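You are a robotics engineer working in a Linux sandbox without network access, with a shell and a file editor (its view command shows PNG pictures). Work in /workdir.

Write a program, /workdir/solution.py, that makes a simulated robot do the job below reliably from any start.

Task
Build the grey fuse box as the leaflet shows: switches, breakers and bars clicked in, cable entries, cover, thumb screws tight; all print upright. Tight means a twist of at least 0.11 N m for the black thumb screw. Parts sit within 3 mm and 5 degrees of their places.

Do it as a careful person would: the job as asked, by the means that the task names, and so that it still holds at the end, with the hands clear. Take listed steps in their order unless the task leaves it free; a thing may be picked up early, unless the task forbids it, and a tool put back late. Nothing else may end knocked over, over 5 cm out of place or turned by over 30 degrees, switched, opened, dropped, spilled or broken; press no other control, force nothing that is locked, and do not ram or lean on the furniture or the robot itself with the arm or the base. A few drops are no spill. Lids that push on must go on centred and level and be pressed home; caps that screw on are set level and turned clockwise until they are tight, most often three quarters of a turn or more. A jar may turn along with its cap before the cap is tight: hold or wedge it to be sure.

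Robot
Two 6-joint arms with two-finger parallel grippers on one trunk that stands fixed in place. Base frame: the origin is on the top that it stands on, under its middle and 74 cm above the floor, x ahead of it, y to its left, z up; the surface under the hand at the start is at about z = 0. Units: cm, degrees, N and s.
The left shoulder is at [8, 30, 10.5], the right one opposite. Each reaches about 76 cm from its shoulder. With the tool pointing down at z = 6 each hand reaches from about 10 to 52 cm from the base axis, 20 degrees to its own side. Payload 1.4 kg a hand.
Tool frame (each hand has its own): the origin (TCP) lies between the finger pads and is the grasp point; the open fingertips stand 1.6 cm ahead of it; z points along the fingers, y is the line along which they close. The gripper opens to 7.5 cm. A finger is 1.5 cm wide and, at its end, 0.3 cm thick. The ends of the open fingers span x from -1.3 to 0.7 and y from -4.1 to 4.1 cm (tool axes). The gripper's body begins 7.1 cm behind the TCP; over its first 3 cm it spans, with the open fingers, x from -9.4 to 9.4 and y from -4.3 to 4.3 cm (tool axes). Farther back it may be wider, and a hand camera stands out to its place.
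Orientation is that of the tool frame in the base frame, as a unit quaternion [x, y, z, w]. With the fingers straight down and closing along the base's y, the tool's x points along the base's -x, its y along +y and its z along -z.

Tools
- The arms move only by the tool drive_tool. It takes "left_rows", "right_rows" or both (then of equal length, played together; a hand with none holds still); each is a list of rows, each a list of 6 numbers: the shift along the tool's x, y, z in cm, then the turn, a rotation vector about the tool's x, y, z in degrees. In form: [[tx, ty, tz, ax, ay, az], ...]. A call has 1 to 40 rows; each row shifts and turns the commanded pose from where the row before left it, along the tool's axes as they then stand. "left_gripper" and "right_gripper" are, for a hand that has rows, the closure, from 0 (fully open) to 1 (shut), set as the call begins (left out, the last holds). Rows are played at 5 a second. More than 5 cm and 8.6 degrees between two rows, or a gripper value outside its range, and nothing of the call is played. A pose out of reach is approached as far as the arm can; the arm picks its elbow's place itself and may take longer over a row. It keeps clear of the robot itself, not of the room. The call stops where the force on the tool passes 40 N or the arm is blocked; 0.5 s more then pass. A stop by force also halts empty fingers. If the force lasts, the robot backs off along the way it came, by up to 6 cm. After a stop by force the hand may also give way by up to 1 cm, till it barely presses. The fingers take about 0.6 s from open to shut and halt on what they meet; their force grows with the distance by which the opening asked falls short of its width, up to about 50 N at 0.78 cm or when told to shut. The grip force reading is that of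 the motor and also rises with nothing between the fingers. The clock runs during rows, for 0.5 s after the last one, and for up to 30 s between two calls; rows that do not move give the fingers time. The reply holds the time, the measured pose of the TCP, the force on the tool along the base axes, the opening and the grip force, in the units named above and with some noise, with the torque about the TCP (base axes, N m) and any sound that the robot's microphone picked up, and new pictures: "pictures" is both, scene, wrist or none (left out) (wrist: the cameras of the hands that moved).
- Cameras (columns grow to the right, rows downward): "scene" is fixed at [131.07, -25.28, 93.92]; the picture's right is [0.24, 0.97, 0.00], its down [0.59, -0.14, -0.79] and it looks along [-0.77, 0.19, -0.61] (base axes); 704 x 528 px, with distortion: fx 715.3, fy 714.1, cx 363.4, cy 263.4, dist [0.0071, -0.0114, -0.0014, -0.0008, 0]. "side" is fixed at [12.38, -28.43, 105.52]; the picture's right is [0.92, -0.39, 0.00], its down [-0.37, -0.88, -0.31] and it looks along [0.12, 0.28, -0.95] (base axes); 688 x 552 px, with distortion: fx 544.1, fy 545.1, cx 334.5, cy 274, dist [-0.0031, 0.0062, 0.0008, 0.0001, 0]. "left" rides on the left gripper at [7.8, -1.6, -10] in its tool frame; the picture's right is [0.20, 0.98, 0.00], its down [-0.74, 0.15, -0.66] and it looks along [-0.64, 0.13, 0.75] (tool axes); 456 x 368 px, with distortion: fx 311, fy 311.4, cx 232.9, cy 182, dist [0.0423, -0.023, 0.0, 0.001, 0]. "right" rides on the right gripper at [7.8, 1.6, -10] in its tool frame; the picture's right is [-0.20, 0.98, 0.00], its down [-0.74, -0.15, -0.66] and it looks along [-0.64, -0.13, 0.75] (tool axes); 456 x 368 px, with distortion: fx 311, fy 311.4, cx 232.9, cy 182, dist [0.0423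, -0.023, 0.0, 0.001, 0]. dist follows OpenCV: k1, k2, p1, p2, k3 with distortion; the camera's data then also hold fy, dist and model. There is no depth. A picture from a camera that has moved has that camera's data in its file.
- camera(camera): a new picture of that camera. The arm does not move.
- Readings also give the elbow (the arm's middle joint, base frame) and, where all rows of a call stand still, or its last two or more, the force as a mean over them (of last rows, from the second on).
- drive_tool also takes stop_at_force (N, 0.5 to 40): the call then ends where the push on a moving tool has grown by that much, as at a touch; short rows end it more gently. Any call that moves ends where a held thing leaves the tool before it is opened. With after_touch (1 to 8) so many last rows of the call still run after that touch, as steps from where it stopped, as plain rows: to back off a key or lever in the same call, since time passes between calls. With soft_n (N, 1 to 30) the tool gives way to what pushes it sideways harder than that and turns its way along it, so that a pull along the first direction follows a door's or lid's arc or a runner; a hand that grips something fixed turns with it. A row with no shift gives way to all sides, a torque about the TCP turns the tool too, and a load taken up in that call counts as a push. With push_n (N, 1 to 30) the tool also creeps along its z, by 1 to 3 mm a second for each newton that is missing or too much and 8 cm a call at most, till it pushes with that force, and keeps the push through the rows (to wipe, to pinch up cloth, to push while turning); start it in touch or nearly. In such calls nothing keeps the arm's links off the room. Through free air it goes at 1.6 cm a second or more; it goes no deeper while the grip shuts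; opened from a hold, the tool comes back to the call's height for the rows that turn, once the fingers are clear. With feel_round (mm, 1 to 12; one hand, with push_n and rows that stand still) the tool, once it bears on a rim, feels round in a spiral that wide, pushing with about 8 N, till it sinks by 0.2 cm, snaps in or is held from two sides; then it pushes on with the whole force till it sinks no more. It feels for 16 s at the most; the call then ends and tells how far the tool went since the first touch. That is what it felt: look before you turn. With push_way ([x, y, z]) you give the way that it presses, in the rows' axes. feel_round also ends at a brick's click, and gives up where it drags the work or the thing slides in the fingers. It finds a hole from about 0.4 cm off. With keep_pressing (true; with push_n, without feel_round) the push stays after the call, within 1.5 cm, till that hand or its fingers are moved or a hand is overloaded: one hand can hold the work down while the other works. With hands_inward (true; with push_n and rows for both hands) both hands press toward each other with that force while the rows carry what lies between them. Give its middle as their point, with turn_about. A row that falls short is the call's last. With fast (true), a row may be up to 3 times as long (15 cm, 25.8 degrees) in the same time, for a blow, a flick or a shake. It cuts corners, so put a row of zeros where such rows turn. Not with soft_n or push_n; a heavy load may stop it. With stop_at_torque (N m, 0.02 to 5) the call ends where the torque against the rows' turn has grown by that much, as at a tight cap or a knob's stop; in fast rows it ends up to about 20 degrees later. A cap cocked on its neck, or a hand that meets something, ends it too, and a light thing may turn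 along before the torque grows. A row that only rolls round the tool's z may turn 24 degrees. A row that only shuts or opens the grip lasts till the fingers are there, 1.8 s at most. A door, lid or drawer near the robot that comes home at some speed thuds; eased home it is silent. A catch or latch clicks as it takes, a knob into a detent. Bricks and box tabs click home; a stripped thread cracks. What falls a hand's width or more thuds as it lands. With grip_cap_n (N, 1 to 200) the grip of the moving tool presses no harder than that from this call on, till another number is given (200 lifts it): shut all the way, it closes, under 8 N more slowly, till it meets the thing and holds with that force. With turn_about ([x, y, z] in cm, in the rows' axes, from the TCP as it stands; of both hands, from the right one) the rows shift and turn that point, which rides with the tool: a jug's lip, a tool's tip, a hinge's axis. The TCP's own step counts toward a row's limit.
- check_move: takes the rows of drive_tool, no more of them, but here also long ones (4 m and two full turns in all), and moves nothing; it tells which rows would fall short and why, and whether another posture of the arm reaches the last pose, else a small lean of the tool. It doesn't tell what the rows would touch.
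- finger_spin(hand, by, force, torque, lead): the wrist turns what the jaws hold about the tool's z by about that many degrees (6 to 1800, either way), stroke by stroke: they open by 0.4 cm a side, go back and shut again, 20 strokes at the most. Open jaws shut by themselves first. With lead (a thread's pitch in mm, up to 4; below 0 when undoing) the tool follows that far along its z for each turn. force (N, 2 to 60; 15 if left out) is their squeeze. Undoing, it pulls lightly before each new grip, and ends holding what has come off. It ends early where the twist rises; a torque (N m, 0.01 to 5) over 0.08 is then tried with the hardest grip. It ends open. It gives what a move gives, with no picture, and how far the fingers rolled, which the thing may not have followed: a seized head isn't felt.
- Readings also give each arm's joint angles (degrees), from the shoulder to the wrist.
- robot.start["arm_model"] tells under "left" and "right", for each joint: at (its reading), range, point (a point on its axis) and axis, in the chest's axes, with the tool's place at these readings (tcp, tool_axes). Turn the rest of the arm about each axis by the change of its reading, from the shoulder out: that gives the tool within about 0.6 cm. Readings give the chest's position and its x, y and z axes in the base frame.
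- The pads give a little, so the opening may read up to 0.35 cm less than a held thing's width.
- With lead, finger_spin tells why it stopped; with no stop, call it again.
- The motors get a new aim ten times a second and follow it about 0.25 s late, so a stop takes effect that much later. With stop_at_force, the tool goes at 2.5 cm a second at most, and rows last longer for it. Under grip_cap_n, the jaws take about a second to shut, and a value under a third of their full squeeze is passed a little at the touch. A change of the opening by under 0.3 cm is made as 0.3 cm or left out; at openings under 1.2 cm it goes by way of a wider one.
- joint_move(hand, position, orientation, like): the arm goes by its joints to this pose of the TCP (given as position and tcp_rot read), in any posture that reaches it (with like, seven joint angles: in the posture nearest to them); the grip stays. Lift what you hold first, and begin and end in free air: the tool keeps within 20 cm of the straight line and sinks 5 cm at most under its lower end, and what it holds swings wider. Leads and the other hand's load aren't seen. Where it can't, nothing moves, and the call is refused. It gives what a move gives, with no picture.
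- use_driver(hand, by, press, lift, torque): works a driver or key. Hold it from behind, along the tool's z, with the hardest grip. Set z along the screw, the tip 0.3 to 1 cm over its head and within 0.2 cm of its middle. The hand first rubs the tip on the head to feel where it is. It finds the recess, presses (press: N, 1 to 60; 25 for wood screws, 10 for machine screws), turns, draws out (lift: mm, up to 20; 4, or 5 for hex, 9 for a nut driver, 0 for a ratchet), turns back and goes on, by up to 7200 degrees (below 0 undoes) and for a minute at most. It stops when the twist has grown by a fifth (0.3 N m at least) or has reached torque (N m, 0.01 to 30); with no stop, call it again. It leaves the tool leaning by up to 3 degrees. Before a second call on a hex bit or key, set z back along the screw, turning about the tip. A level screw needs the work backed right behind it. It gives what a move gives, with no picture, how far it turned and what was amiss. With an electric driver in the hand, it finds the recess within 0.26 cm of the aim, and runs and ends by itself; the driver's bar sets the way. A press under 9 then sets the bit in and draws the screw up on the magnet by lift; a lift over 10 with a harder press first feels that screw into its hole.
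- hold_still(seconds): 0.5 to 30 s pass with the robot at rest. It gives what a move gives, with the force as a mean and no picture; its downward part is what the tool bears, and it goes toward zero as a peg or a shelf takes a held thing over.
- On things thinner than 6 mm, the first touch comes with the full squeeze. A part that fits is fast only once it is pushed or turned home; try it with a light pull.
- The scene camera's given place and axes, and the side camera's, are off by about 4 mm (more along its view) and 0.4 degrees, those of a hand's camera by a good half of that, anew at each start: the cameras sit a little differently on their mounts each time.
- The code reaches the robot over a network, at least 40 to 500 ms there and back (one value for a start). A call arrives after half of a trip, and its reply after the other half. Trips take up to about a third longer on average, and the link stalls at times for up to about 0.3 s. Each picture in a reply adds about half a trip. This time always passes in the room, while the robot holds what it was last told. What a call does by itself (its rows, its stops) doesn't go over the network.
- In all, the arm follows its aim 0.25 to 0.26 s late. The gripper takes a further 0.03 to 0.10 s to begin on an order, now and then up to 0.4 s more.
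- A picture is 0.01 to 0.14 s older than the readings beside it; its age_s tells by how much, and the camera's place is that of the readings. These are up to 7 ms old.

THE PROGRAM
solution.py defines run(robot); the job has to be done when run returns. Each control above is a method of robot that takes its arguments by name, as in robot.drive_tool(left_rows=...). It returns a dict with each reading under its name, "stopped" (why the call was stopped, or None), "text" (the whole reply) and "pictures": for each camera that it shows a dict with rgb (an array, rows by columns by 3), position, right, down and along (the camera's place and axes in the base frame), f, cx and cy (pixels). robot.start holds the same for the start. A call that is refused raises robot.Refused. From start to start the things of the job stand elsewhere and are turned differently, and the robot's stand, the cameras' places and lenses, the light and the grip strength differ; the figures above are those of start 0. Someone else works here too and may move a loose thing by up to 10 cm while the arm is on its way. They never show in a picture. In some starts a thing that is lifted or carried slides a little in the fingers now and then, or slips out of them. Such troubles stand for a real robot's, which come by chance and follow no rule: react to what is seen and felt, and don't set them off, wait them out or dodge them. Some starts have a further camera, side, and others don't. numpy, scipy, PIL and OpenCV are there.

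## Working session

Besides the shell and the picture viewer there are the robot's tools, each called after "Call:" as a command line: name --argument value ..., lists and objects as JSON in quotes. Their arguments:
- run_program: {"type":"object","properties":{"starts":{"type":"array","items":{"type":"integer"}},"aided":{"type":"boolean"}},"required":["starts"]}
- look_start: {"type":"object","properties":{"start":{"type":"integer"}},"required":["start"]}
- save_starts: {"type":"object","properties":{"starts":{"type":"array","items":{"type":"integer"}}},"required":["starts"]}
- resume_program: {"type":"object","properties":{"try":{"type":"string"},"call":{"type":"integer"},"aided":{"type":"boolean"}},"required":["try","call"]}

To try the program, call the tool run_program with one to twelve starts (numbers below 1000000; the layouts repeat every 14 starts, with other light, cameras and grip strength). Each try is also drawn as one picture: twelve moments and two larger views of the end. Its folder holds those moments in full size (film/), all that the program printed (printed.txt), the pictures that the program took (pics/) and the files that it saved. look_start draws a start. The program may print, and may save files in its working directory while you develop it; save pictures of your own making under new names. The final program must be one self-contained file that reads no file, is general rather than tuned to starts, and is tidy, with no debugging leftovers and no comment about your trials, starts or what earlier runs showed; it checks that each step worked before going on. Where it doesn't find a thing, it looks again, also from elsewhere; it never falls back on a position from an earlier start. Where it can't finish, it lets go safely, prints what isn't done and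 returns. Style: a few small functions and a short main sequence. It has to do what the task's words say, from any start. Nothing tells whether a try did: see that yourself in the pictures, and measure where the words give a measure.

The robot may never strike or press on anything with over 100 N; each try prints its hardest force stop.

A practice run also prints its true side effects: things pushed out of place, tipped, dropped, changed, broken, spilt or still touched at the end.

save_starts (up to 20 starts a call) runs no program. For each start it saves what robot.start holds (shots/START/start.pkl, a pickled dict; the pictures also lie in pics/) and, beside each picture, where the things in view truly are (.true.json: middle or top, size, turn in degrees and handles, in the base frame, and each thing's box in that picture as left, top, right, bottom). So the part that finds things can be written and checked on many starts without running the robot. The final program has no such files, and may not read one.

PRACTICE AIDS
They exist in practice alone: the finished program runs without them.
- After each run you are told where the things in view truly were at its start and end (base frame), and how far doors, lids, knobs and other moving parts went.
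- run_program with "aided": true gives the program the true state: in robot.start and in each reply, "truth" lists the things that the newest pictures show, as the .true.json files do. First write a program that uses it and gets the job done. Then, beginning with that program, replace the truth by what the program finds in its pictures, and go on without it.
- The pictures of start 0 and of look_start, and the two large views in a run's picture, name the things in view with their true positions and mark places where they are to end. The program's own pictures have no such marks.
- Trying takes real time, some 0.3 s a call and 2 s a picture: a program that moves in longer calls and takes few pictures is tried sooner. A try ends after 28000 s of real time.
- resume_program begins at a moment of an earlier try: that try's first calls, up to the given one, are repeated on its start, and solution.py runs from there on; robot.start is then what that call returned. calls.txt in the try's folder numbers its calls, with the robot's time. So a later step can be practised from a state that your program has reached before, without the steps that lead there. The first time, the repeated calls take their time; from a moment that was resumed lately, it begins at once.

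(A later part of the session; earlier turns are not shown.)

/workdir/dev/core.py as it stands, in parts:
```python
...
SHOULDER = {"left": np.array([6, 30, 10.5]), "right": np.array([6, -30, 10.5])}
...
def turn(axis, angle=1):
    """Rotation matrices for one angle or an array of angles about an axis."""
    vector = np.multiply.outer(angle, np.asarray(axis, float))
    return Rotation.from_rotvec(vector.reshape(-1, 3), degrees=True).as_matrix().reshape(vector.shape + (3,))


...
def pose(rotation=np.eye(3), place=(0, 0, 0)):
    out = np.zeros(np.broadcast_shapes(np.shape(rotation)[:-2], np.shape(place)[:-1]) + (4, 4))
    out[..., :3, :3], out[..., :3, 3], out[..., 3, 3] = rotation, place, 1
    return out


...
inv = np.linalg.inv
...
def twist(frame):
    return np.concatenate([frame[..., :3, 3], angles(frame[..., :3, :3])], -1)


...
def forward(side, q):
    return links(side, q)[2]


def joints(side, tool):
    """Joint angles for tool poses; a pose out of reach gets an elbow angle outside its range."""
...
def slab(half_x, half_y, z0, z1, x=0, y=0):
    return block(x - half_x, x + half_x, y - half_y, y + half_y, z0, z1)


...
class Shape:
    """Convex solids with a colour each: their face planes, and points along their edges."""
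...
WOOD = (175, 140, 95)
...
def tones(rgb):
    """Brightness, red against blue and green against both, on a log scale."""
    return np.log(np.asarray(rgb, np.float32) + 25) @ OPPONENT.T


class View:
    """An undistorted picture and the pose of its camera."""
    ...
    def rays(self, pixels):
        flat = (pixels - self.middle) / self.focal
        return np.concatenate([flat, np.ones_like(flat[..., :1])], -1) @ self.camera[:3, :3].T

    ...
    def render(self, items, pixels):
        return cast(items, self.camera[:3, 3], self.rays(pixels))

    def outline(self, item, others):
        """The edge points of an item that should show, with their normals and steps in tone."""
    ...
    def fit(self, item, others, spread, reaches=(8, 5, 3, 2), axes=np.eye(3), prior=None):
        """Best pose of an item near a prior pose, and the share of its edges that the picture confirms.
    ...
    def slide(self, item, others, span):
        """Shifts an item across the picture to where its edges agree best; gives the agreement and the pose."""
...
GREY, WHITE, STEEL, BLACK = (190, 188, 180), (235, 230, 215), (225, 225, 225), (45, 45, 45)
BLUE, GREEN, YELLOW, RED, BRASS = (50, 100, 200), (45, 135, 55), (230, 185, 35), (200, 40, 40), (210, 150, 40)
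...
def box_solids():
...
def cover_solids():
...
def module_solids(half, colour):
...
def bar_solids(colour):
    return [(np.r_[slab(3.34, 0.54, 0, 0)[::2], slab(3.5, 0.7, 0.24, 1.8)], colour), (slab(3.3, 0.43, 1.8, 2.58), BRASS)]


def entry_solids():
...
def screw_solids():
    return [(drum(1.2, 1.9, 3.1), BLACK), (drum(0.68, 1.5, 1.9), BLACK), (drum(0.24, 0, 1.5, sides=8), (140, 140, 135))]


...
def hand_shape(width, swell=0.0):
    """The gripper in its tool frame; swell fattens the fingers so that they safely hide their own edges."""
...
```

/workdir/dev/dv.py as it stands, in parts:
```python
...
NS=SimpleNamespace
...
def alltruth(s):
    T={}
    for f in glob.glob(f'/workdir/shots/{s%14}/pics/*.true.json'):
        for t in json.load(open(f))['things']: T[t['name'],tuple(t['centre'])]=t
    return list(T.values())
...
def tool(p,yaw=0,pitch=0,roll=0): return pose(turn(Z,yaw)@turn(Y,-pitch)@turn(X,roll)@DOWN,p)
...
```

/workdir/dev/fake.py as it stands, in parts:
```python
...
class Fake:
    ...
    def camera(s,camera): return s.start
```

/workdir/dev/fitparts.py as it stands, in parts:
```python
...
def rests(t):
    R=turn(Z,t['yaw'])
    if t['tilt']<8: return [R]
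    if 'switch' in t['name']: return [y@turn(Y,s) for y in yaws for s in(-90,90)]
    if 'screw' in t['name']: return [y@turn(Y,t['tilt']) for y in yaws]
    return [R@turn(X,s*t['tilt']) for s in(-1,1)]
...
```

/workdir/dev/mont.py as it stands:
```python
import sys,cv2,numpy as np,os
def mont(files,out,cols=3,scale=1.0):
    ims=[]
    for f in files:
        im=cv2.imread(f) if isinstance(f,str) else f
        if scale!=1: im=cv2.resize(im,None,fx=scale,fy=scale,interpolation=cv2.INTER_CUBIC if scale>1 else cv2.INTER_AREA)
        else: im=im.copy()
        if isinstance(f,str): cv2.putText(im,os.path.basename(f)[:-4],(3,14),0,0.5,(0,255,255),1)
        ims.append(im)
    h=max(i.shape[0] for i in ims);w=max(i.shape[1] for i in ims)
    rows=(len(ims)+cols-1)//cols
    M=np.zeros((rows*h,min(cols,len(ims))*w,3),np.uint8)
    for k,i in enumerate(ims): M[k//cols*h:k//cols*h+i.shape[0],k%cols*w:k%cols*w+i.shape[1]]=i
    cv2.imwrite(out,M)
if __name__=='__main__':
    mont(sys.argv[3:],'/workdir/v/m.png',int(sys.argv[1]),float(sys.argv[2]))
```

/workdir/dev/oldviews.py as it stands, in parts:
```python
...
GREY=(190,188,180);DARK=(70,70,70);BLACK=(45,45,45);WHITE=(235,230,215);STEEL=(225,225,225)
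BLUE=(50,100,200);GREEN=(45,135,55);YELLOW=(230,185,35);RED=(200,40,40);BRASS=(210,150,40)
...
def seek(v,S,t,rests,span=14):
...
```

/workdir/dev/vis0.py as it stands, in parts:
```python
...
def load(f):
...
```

View /workdir/v/m.png

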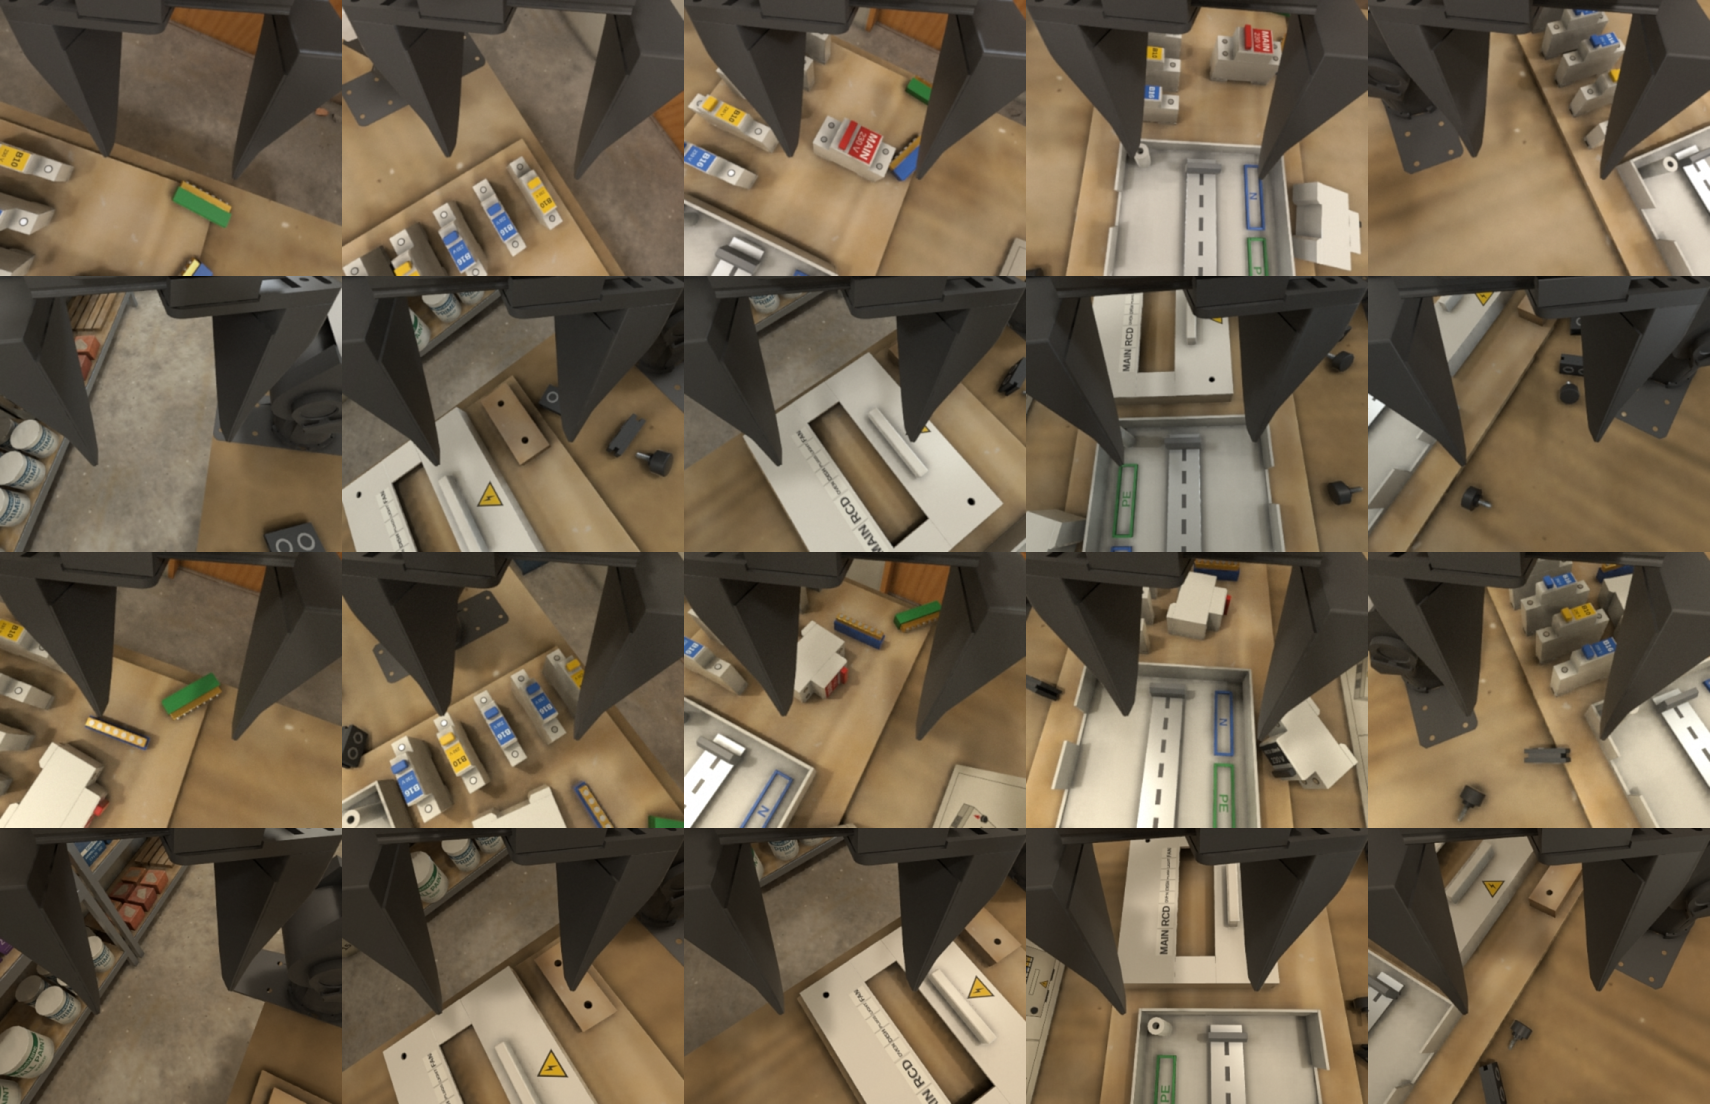

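View /workdir/v/m2.png

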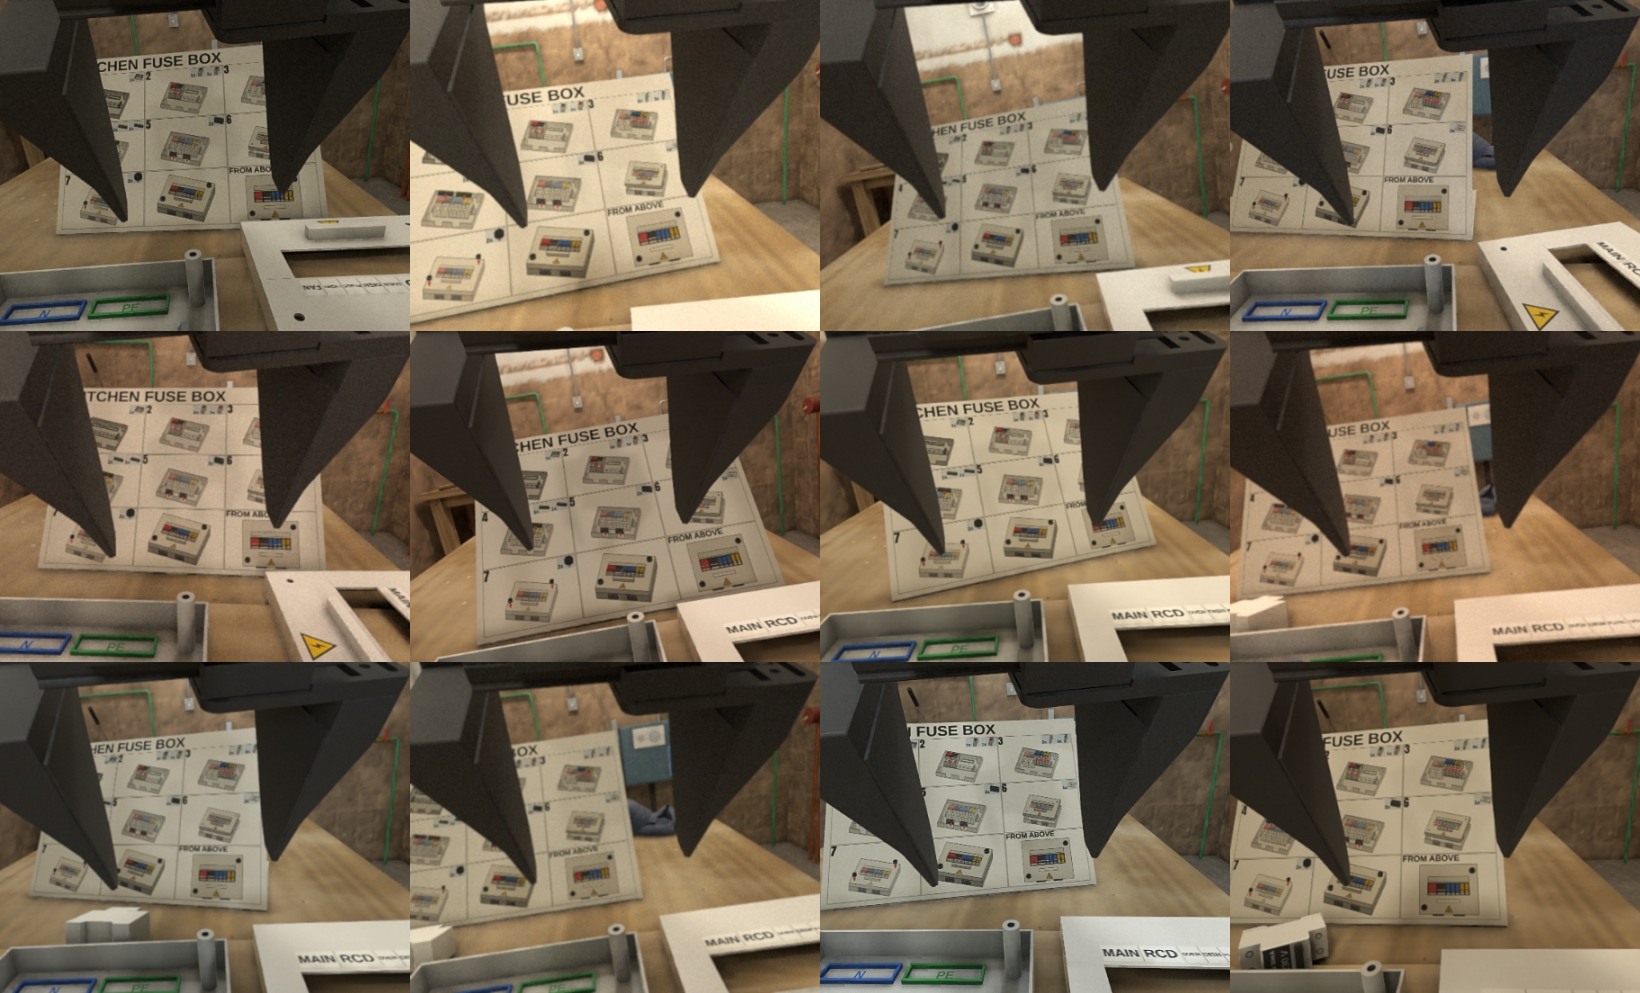

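```bash
cd /workdir/dev
cat > data.py <<'E'
from dv import *
from oldviews import seek
BOX=Shape(box_solids()); BOXC=Shape(box_solids(),1.2)
def tp(t): return pose(turn(Z,t['yaw']),np.array(t['centre'])-[0,0,t['size'][2]/2])
def raw(s):
    for f in sorted(glob.glob(f'/workdir/runs/008_start{s}/v*.pkl')):
        d=NS(**pickle.load(open(f,'rb'))); d.name=f'{s}:{f[-6:-4]}'; d.q=joints(d.side,d.read); d.s=s; yield d
def mk(d,off=0):
    T=forward(d.side,d.q+off); v=View(d.pic,T@d.mount); v.hand=v.fing=(hand_shape(d.width,.12),T); v.name=d.name; v.s=d.s; v.side=d.side; v.q=d.q; v.mount=d.mount; return v
def calib(s):
    W=tp([t for t in alltruth(s) if 'grey fuse' in t['name']][0]); G=collections.defaultdict(list)
    for d in raw(s):
        v=mk(d)
        if len(v.outline((BOX,W),[v.hand])[0])<500: continue
        F=[v.fit((BOX,v.slide((BOXC,W@pose(turn(Z,a))),[v.hand],44)[1]),[v.hand],(3,3,3,6,6,6),(12,8,5,3,2,2)) for a in (-4,0,4)]
        T,sc=max(F,key=lambda f:f[1])
        if sc>.45: G[d.side].append((d.q,inv(v.hand[1])@T))
    C={}
    for side,L in G.items():
        res=lambda x:np.r_[np.ravel([twist(inv(W)@forward(side,q+x)@T)/([.2]*3+[.5]*3) for q,T in L]),x/3]
        C[side]=least_squares(res,np.zeros(6),loss='soft_l1').x
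        q0=joints(side,tool(SHOULDER[side]*[1,1,0]+[32,0,5]))
        print(s,side,len(L),C[side],'nominal err',forward(side,q0+C[side])[:3,3]-forward(side,q0)[:3,3])
    return C
def views(starts=range(100,112)):
    C=pickle.load(open('/workdir/dev/calib.pkl','rb'))
    for s in starts:
        for d in raw(s): yield mk(d,C[s].get(d.side,0))
if __name__=='__main__':
    pickle.dump({s:calib(s) for s in range(100,112)},open('calib.pkl','wb'))
E
time ./py data.py
cat > stats.py <<'E'
from data import *
from fitparts import rests
K={'main':Shape(module_solids(1.75,RED)),'trip':Shape(module_solids(1.75,BLACK)),'blue circ':Shape(module_solids(.85,BLUE)),'yellow circ':Shape(module_solids(.85,YELLOW)),'neutral':Shape(bar_solids(BLUE)),'earth':Shape(bar_solids(GREEN)),'entry':Shape(entry_solids()),'screw':Shape(screw_solids()),'cover':Shape(cover_solids()),'grey fuse':BOX}
D=collections.defaultdict(list)
px=np.moveaxis(np.mgrid[4:452:3,4:364:3],0,-1); sh=px.shape[:2]; px=px.reshape(-1,2)
for v in views():
    if v.name.endswith('11'): continue
    items=[v.hand]; bad=[]
    for k,S in K.items():
        for t in alltruth(v.s):
            if k in t['name']:
                r=seek(v,S,t,rests(t),10)
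                if r and r[1]>.5: items.append((S,r[0]))
                else: bad.append((Shape([(slab(*np.array(t['size'][:2])/2+1,-1,t['size'][2]+.5) if t['tilt']<5 else slab(5,5,-1,7),(1,2,3))],9),tp(t)))
    dep,nr,col,own=v.render(items,px); hid=v.render(bad,px)[3]>=0
    ray=v.rays(px); g=v.camera[:3,3]-ray*(v.camera[2,3]/ray[:,2:])
    wood=(own<0)&(g[:,0]>10)&(g[:,0]<50)&(abs(g[:,1])<36)&~hid&(ray[:,2]<0)
    col[wood]=WOOD; code=(col@[65536,256,1]+(nr[:,2]>.5)*2**24*(own>0)+(own==0)*2**25).reshape(sh).astype(np.float32)
    pure=(cv2.erode(code,np.ones((3,3)))==cv2.dilate(code,np.ones((3,3)))).ravel()
    rgb=cv2.GaussianBlur(v.soft,(0,0),1)[px[:,1],px[:,0]]
    if (wood&pure).sum()<100: continue
    ref=np.median(rgb[wood&pure],0); fing=np.median(rgb[(own==0)&pure],0)
    for n,c in dict(wood=WOOD,grey=GREY,white=WHITE,black=BLACK,blue=BLUE,green=GREEN,yellow=YELLOW,red=RED,brass=BRASS).items():
        for up in (0,1):
            m=pure&(col==c).all(1)&(own!=0)&((nr[:,2]>.5)==up)
            if m.any(): D[n+'^'*up].append(np.c_[rgb[m],np.tile(np.r_[ref,fing,v.s],(m.sum(),1))][::1+m.sum()//300])
pickle.dump({k:np.concatenate(x) for k,x in D.items()},open('stats.pkl','wb'))
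E
time ./py stats.py; cat > t.py <<'E'
from dv import *
D=pickle.load(open('stats.pkl','rb'))
for name,ref in(('abs',None),('wood',slice(3,6)),('finger',slice(6,9))):
    print(name)
    for k,x in sorted(D.items()):
        t=tones(x[:,:3])-(0 if ref is None else tones(x[:,ref]))
        print(k.ljust(8),len(x),*[np.percentile(t[:,i],[2,10,50,90,98]) for i in range(3)])
E
./py t.py
```

```text
100 left 1 [ 0.91  0.34 -0.14  1.21  0.58 -1.63] nominal err [-0.47  0.2  -0.03]
100 right 1 [-1.63  2.88 -2.47  4.33 -0.3  -1.02] nominal err [-0.81 -0.88 -0.26]
101 left 2 [-0.9  -1.41  1.   -1.15 -1.82 -1.42] nominal err [ 0.1  -0.09  0.31]
101 right 1 [ 0.61 -1.08  1.   -1.21  0.65  0.76] nominal err [0.09 0.21 0.12]
102 left 1 [-1.25 -1.36  0.96 -1.62 -1.44 -0.02] nominal err [ 0.31 -0.29  0.26]
102 right 2 [ 3.04 -3.62  1.87 -4.4   3.1   3.1 ] nominal err [1.2  1.1  1.01]
103 left 1 [ 0.2  -0.66  0.38 -0.28  0.53  0.  ] nominal err [-0.02 -0.04  0.19]
103 right 1 [-0.94  1.82 -1.45  2.58 -0.62 -3.22] nominal err [-0.49 -0.59 -0.23]
104 left 1 [ 1.58  1.3  -0.69  2.18  0.35 -1.69] nominal err [-0.68  0.63 -0.25]
105 left 1 [ 1.31  2.11 -1.78  3.68 -1.42 -2.08] nominal err [-0.82  0.97 -0.16]
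105 right 1 [ 2.08 -2.99  2.19 -3.6   2.75  3.64] nominal err [0.65 0.67 0.57]
106 left 1 [ 0.12 -0.03  0.02  0.44 -0.16 -1.49] nominal err [-0.19 -0.    0.04]
106 right 1 [-0.62  0.74 -0.56  1.26 -0.43 -1.34] nominal err [-0.31 -0.32 -0.09]
107 left 2 [ 0.13  1.92 -2.1   3.   -0.52  2.62] nominal err [-0.34  0.42 -0.02]
107 right 1 [ 0.29 -1.81  1.3  -2.06 -0.87 -1.16] nominal err [0.36 0.32 0.35]
108 left 1 [-1.36 -2.65  1.58 -2.44 -0.92  1.08] nominal err [ 0.45 -0.42  0.67]
108 right 1 [ 0.33  0.7  -0.81  0.96  0.72 -2.43] nominal err [-0.04 -0.21 -0.  ]
109 left 1 [-1.2  -1.7   0.98 -1.85 -0.22  2.58] nominal err [ 0.43 -0.42  0.42]
109 right 1 [-0.65 -0.17  0.1   0.84 -0.19  2.23] nominal err [-0.38 -0.13  0.12]
110 left 1 [ 1.5   0.93 -0.87  2.03  1.41 -2.43] nominal err [-0.48  0.23 -0.  ]
110 right 1 [-0.41  2.52 -2.17  3.24  0.47 -3.68] nominal err [-0.46 -0.64 -0.28]
111 left 2 [-1.34  2.01 -1.98  2.67 -4.3  -0.18] nominal err [-0.26  0.49 -0.09]
111 right 1 [-0.2   0.35 -0.64  1.43 -0.57 -4.15] nominal err [-0.29 -0.27  0.15]
abs
black    61 [3.46 3.59 3.94 4.2  4.32] [0.01 0.04 0.14 0.25 0.26] [-0.03 -0.01  0.03  0.05  0.05]
black^   1676 [4.13 4.29 4.54 4.87 5.08] [-0.03  0.01  0.1   0.15  0.23] [-0.04 -0.03  0.01  0.03  0.04]
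blue^    2261 [4.6  4.82 5.   5.27 5.4 ] [-0.78 -0.75 -0.61 -0.28 -0.14] [-0.07 -0.06 -0.03 -0.01  0.01]
brass^   203 [4.6  4.84 5.16 5.47 5.54] [0.14 0.25 0.83 0.99 1.01] [0.04 0.07 0.32 0.37 0.4 ]
green^   1643 [4.44 4.59 4.73 4.88 4.92] [-0.14 -0.12 -0.03  0.02  0.04] [0.66 0.7  0.77 0.83 0.85]
grey     7930 [4.49 4.6  4.83 5.12 5.24] [0.05 0.1  0.19 0.33 0.38] [0.01 0.03 0.05 0.07 0.08]
grey^    8100 [4.74 4.99 5.3  5.53 5.61] [0.02 0.06 0.14 0.18 0.2 ] [-0.01  0.02  0.04  0.06  0.07]
red      1 [4.64 4.64 4.64 4.64 4.64] [0.45 0.45 0.45 0.45 0.45] [0.04 0.04 0.04 0.04 0.04]
red^     886 [4.47 4.58 4.91 5.26 5.39] [0.27 0.35 0.69 1.1  1.21] [-0.63 -0.57 -0.34 -0.13 -0.09]
white    54 [4.78 4.84 5.05 5.33 5.36] [0.04 0.05 0.13 0.2  0.29] [0.03 0.03 0.04 0.05 0.06]
white^   4302 [5.04 5.21 5.39 5.52 5.6 ] [0.02 0.04 0.16 0.22 0.28] [0.01 0.02 0.04 0.05 0.09]
wood     33177 [4.4  4.66 4.96 5.19 5.31] [0.31 0.38 0.47 0.57 0.65] [0.03 0.05 0.08 0.1  0.12]
yellow^  939 [4.73 4.84 5.01 5.15 5.23] [0.88 1.01 1.2  1.38 1.48] [0.42 0.49 0.6  0.73 0.85]
wood
black    61 [-1.54 -1.33 -0.98 -0.82 -0.52] [-0.45 -0.4  -0.31 -0.21 -0.19] [-0.09 -0.08 -0.06 -0.04 -0.03]
black^   1676 [-0.75 -0.58 -0.41 -0.17  0.06] [-0.44 -0.43 -0.37 -0.34 -0.32] [-0.09 -0.08 -0.07 -0.06 -0.05]
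blue^    2261 [-0.36 -0.25 -0.1   0.21  0.33] [-1.21 -1.18 -1.05 -0.73 -0.6 ] [-0.16 -0.15 -0.12 -0.1  -0.08]
brass^   203 [-0.41 -0.26 -0.01  0.36  0.47] [-0.29 -0.19  0.41  0.53  0.55] [-0.04 -0.02  0.24  0.28  0.3 ]
green^   1643 [-0.53 -0.45 -0.36 -0.29 -0.26] [-0.51 -0.5  -0.48 -0.45 -0.43] [0.57 0.64 0.69 0.74 0.77]
grey     7930 [-0.5  -0.41 -0.16  0.06  0.15] [-0.4  -0.36 -0.29 -0.12 -0.08] [-0.06 -0.05 -0.04 -0.02 -0.01]
grey^    8100 [-0.18  0.01  0.34  0.45  0.54] [-0.41 -0.38 -0.32 -0.29 -0.26] [-0.07 -0.06 -0.05 -0.04 -0.03]
red      1 [-0.32 -0.32 -0.32 -0.32 -0.32] [-0.02 -0.02 -0.02 -0.02 -0.02] [-0.04 -0.04 -0.04 -0.04 -0.04]
red^     886 [-0.62 -0.49 -0.12  0.21  0.37] [-0.18 -0.08  0.24  0.66  0.76] [-0.69 -0.65 -0.41 -0.21 -0.16]
white    54 [-0.07 -0.03  0.2   0.27  0.3 ] [-0.39 -0.38 -0.32 -0.26 -0.24] [-0.06 -0.06 -0.05 -0.03 -0.02]
white^   4302 [0.14 0.3  0.49 0.62 0.66] [-0.43 -0.36 -0.32 -0.3  -0.29] [-0.06 -0.06 -0.05 -0.04 -0.01]
wood     33177 [-0.53 -0.23  0.    0.14  0.22] [-0.11 -0.06 -0.    0.04  0.07] [-0.03 -0.02 -0.    0.01  0.02]
yellow^  939 [-0.33 -0.24 -0.08  0.07  0.23] [0.45 0.57 0.76 0.94 1.03] [0.33 0.41 0.5  0.64 0.75]
finger
black    61 [-0.93 -0.71 -0.38 -0.22  0.02] [-0.1  -0.05 -0.02  0.14  0.17] [-0.02 -0.02  0.    0.02  0.03]
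black^   1676 [-0.19  0.03  0.2   0.45  0.66] [-0.12 -0.09 -0.07 -0.04 -0.01] [-0.03 -0.02 -0.01  0.    0.01]
blue^    2261 [0.27 0.42 0.57 0.81 0.93] [-0.93 -0.89 -0.77 -0.44 -0.32] [-0.11 -0.09 -0.06 -0.04 -0.02]
brass^   203 [0.28 0.42 0.72 1.03 1.12] [-0.02  0.07  0.66  0.81  0.82] [0.   0.02 0.28 0.34 0.35]
green^   1643 [0.11 0.2  0.32 0.41 0.46] [-0.25 -0.22 -0.2  -0.17 -0.16] [0.63 0.68 0.75 0.8  0.82]
grey     7930 [0.1  0.21 0.46 0.71 0.79] [-0.04 -0.03  0.02  0.16  0.19] [0.   0.01 0.03 0.04 0.04]
grey^    8100 [0.45 0.63 0.96 1.09 1.2 ] [-0.15 -0.06 -0.02  0.    0.03] [-0.01  0.    0.01  0.02  0.04]
red      1 [0.33 0.33 0.33 0.33 0.33] [0.24 0.24 0.24 0.24 0.24] [-0.01 -0.01 -0.01 -0.01 -0.01]
red^     886 [0.04 0.13 0.51 0.83 1.02] [0.09 0.19 0.51 0.92 1.02] [-0.64 -0.6  -0.36 -0.16 -0.11]
white    54 [0.49 0.53 0.75 0.89 0.91] [-0.06 -0.04  0.    0.09  0.1 ] [0.   0.01 0.01 0.02 0.03]
white^   4302 [0.73 0.91 1.08 1.17 1.21] [-0.1  -0.03  0.    0.02  0.04] [-0.01  0.    0.01  0.02  0.05]
wood     33177 [0.06 0.35 0.6  0.78 0.85] [0.2  0.24 0.3  0.38 0.4 ] [0.02 0.04 0.06 0.07 0.08]
yellow^  939 [0.31 0.39 0.55 0.68 0.75] [0.75 0.86 1.05 1.22 1.33] [0.39 0.47 0.57 0.71 0.82]
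real	0m9.218s
user	0m9.044s
sys	0m0.299s

real	0m13.871s
user	0m13.720s
sys	0m0.272s
```

```bash
cd /workdir; ls; wc -l src/* dev/*.py; cat dev/build.sh; cat dev/py
```

```text
dev
pics
runs
shots
solution.py
src
start0
v
   107 src/a_geo.py
    77 src/b_shape.py
   129 src/c_view.py
    72 src/d_kit.py
   139 src/e_room.py
    62 src/f_arm.py
    24 dev/ba0.py
    20 dev/cal.py
   586 dev/core.py
    15 dev/crops.py
    30 dev/data.py
    64 dev/dv.py
    29 dev/exp1.py
    18 dev/exp2.py
    18 dev/fake.py
    41 dev/fitbox.py
    20 dev/fitfing.py
    48 dev/fitparts.py
    44 dev/kin.py
     9 dev/lay.py
   117 dev/models0.py
    16 dev/mont.py
    66 dev/mv.py
    30 dev/oldviews.py
    16 dev/reach.py
    27 dev/stats.py
     7 dev/t.py
   162 dev/vis0.py
  1993 total
#!/bin/bash
cd /workdir/src; cat [a-z]_*.py > /workdir/dev/core.py
#!/bin/bash
export OMP_NUM_THREADS=1 OPENBLAS_NUM_THREADS=1 PYTHONPATH=/workdir/dev:$PYTHONPATH
exec python "$@"
```

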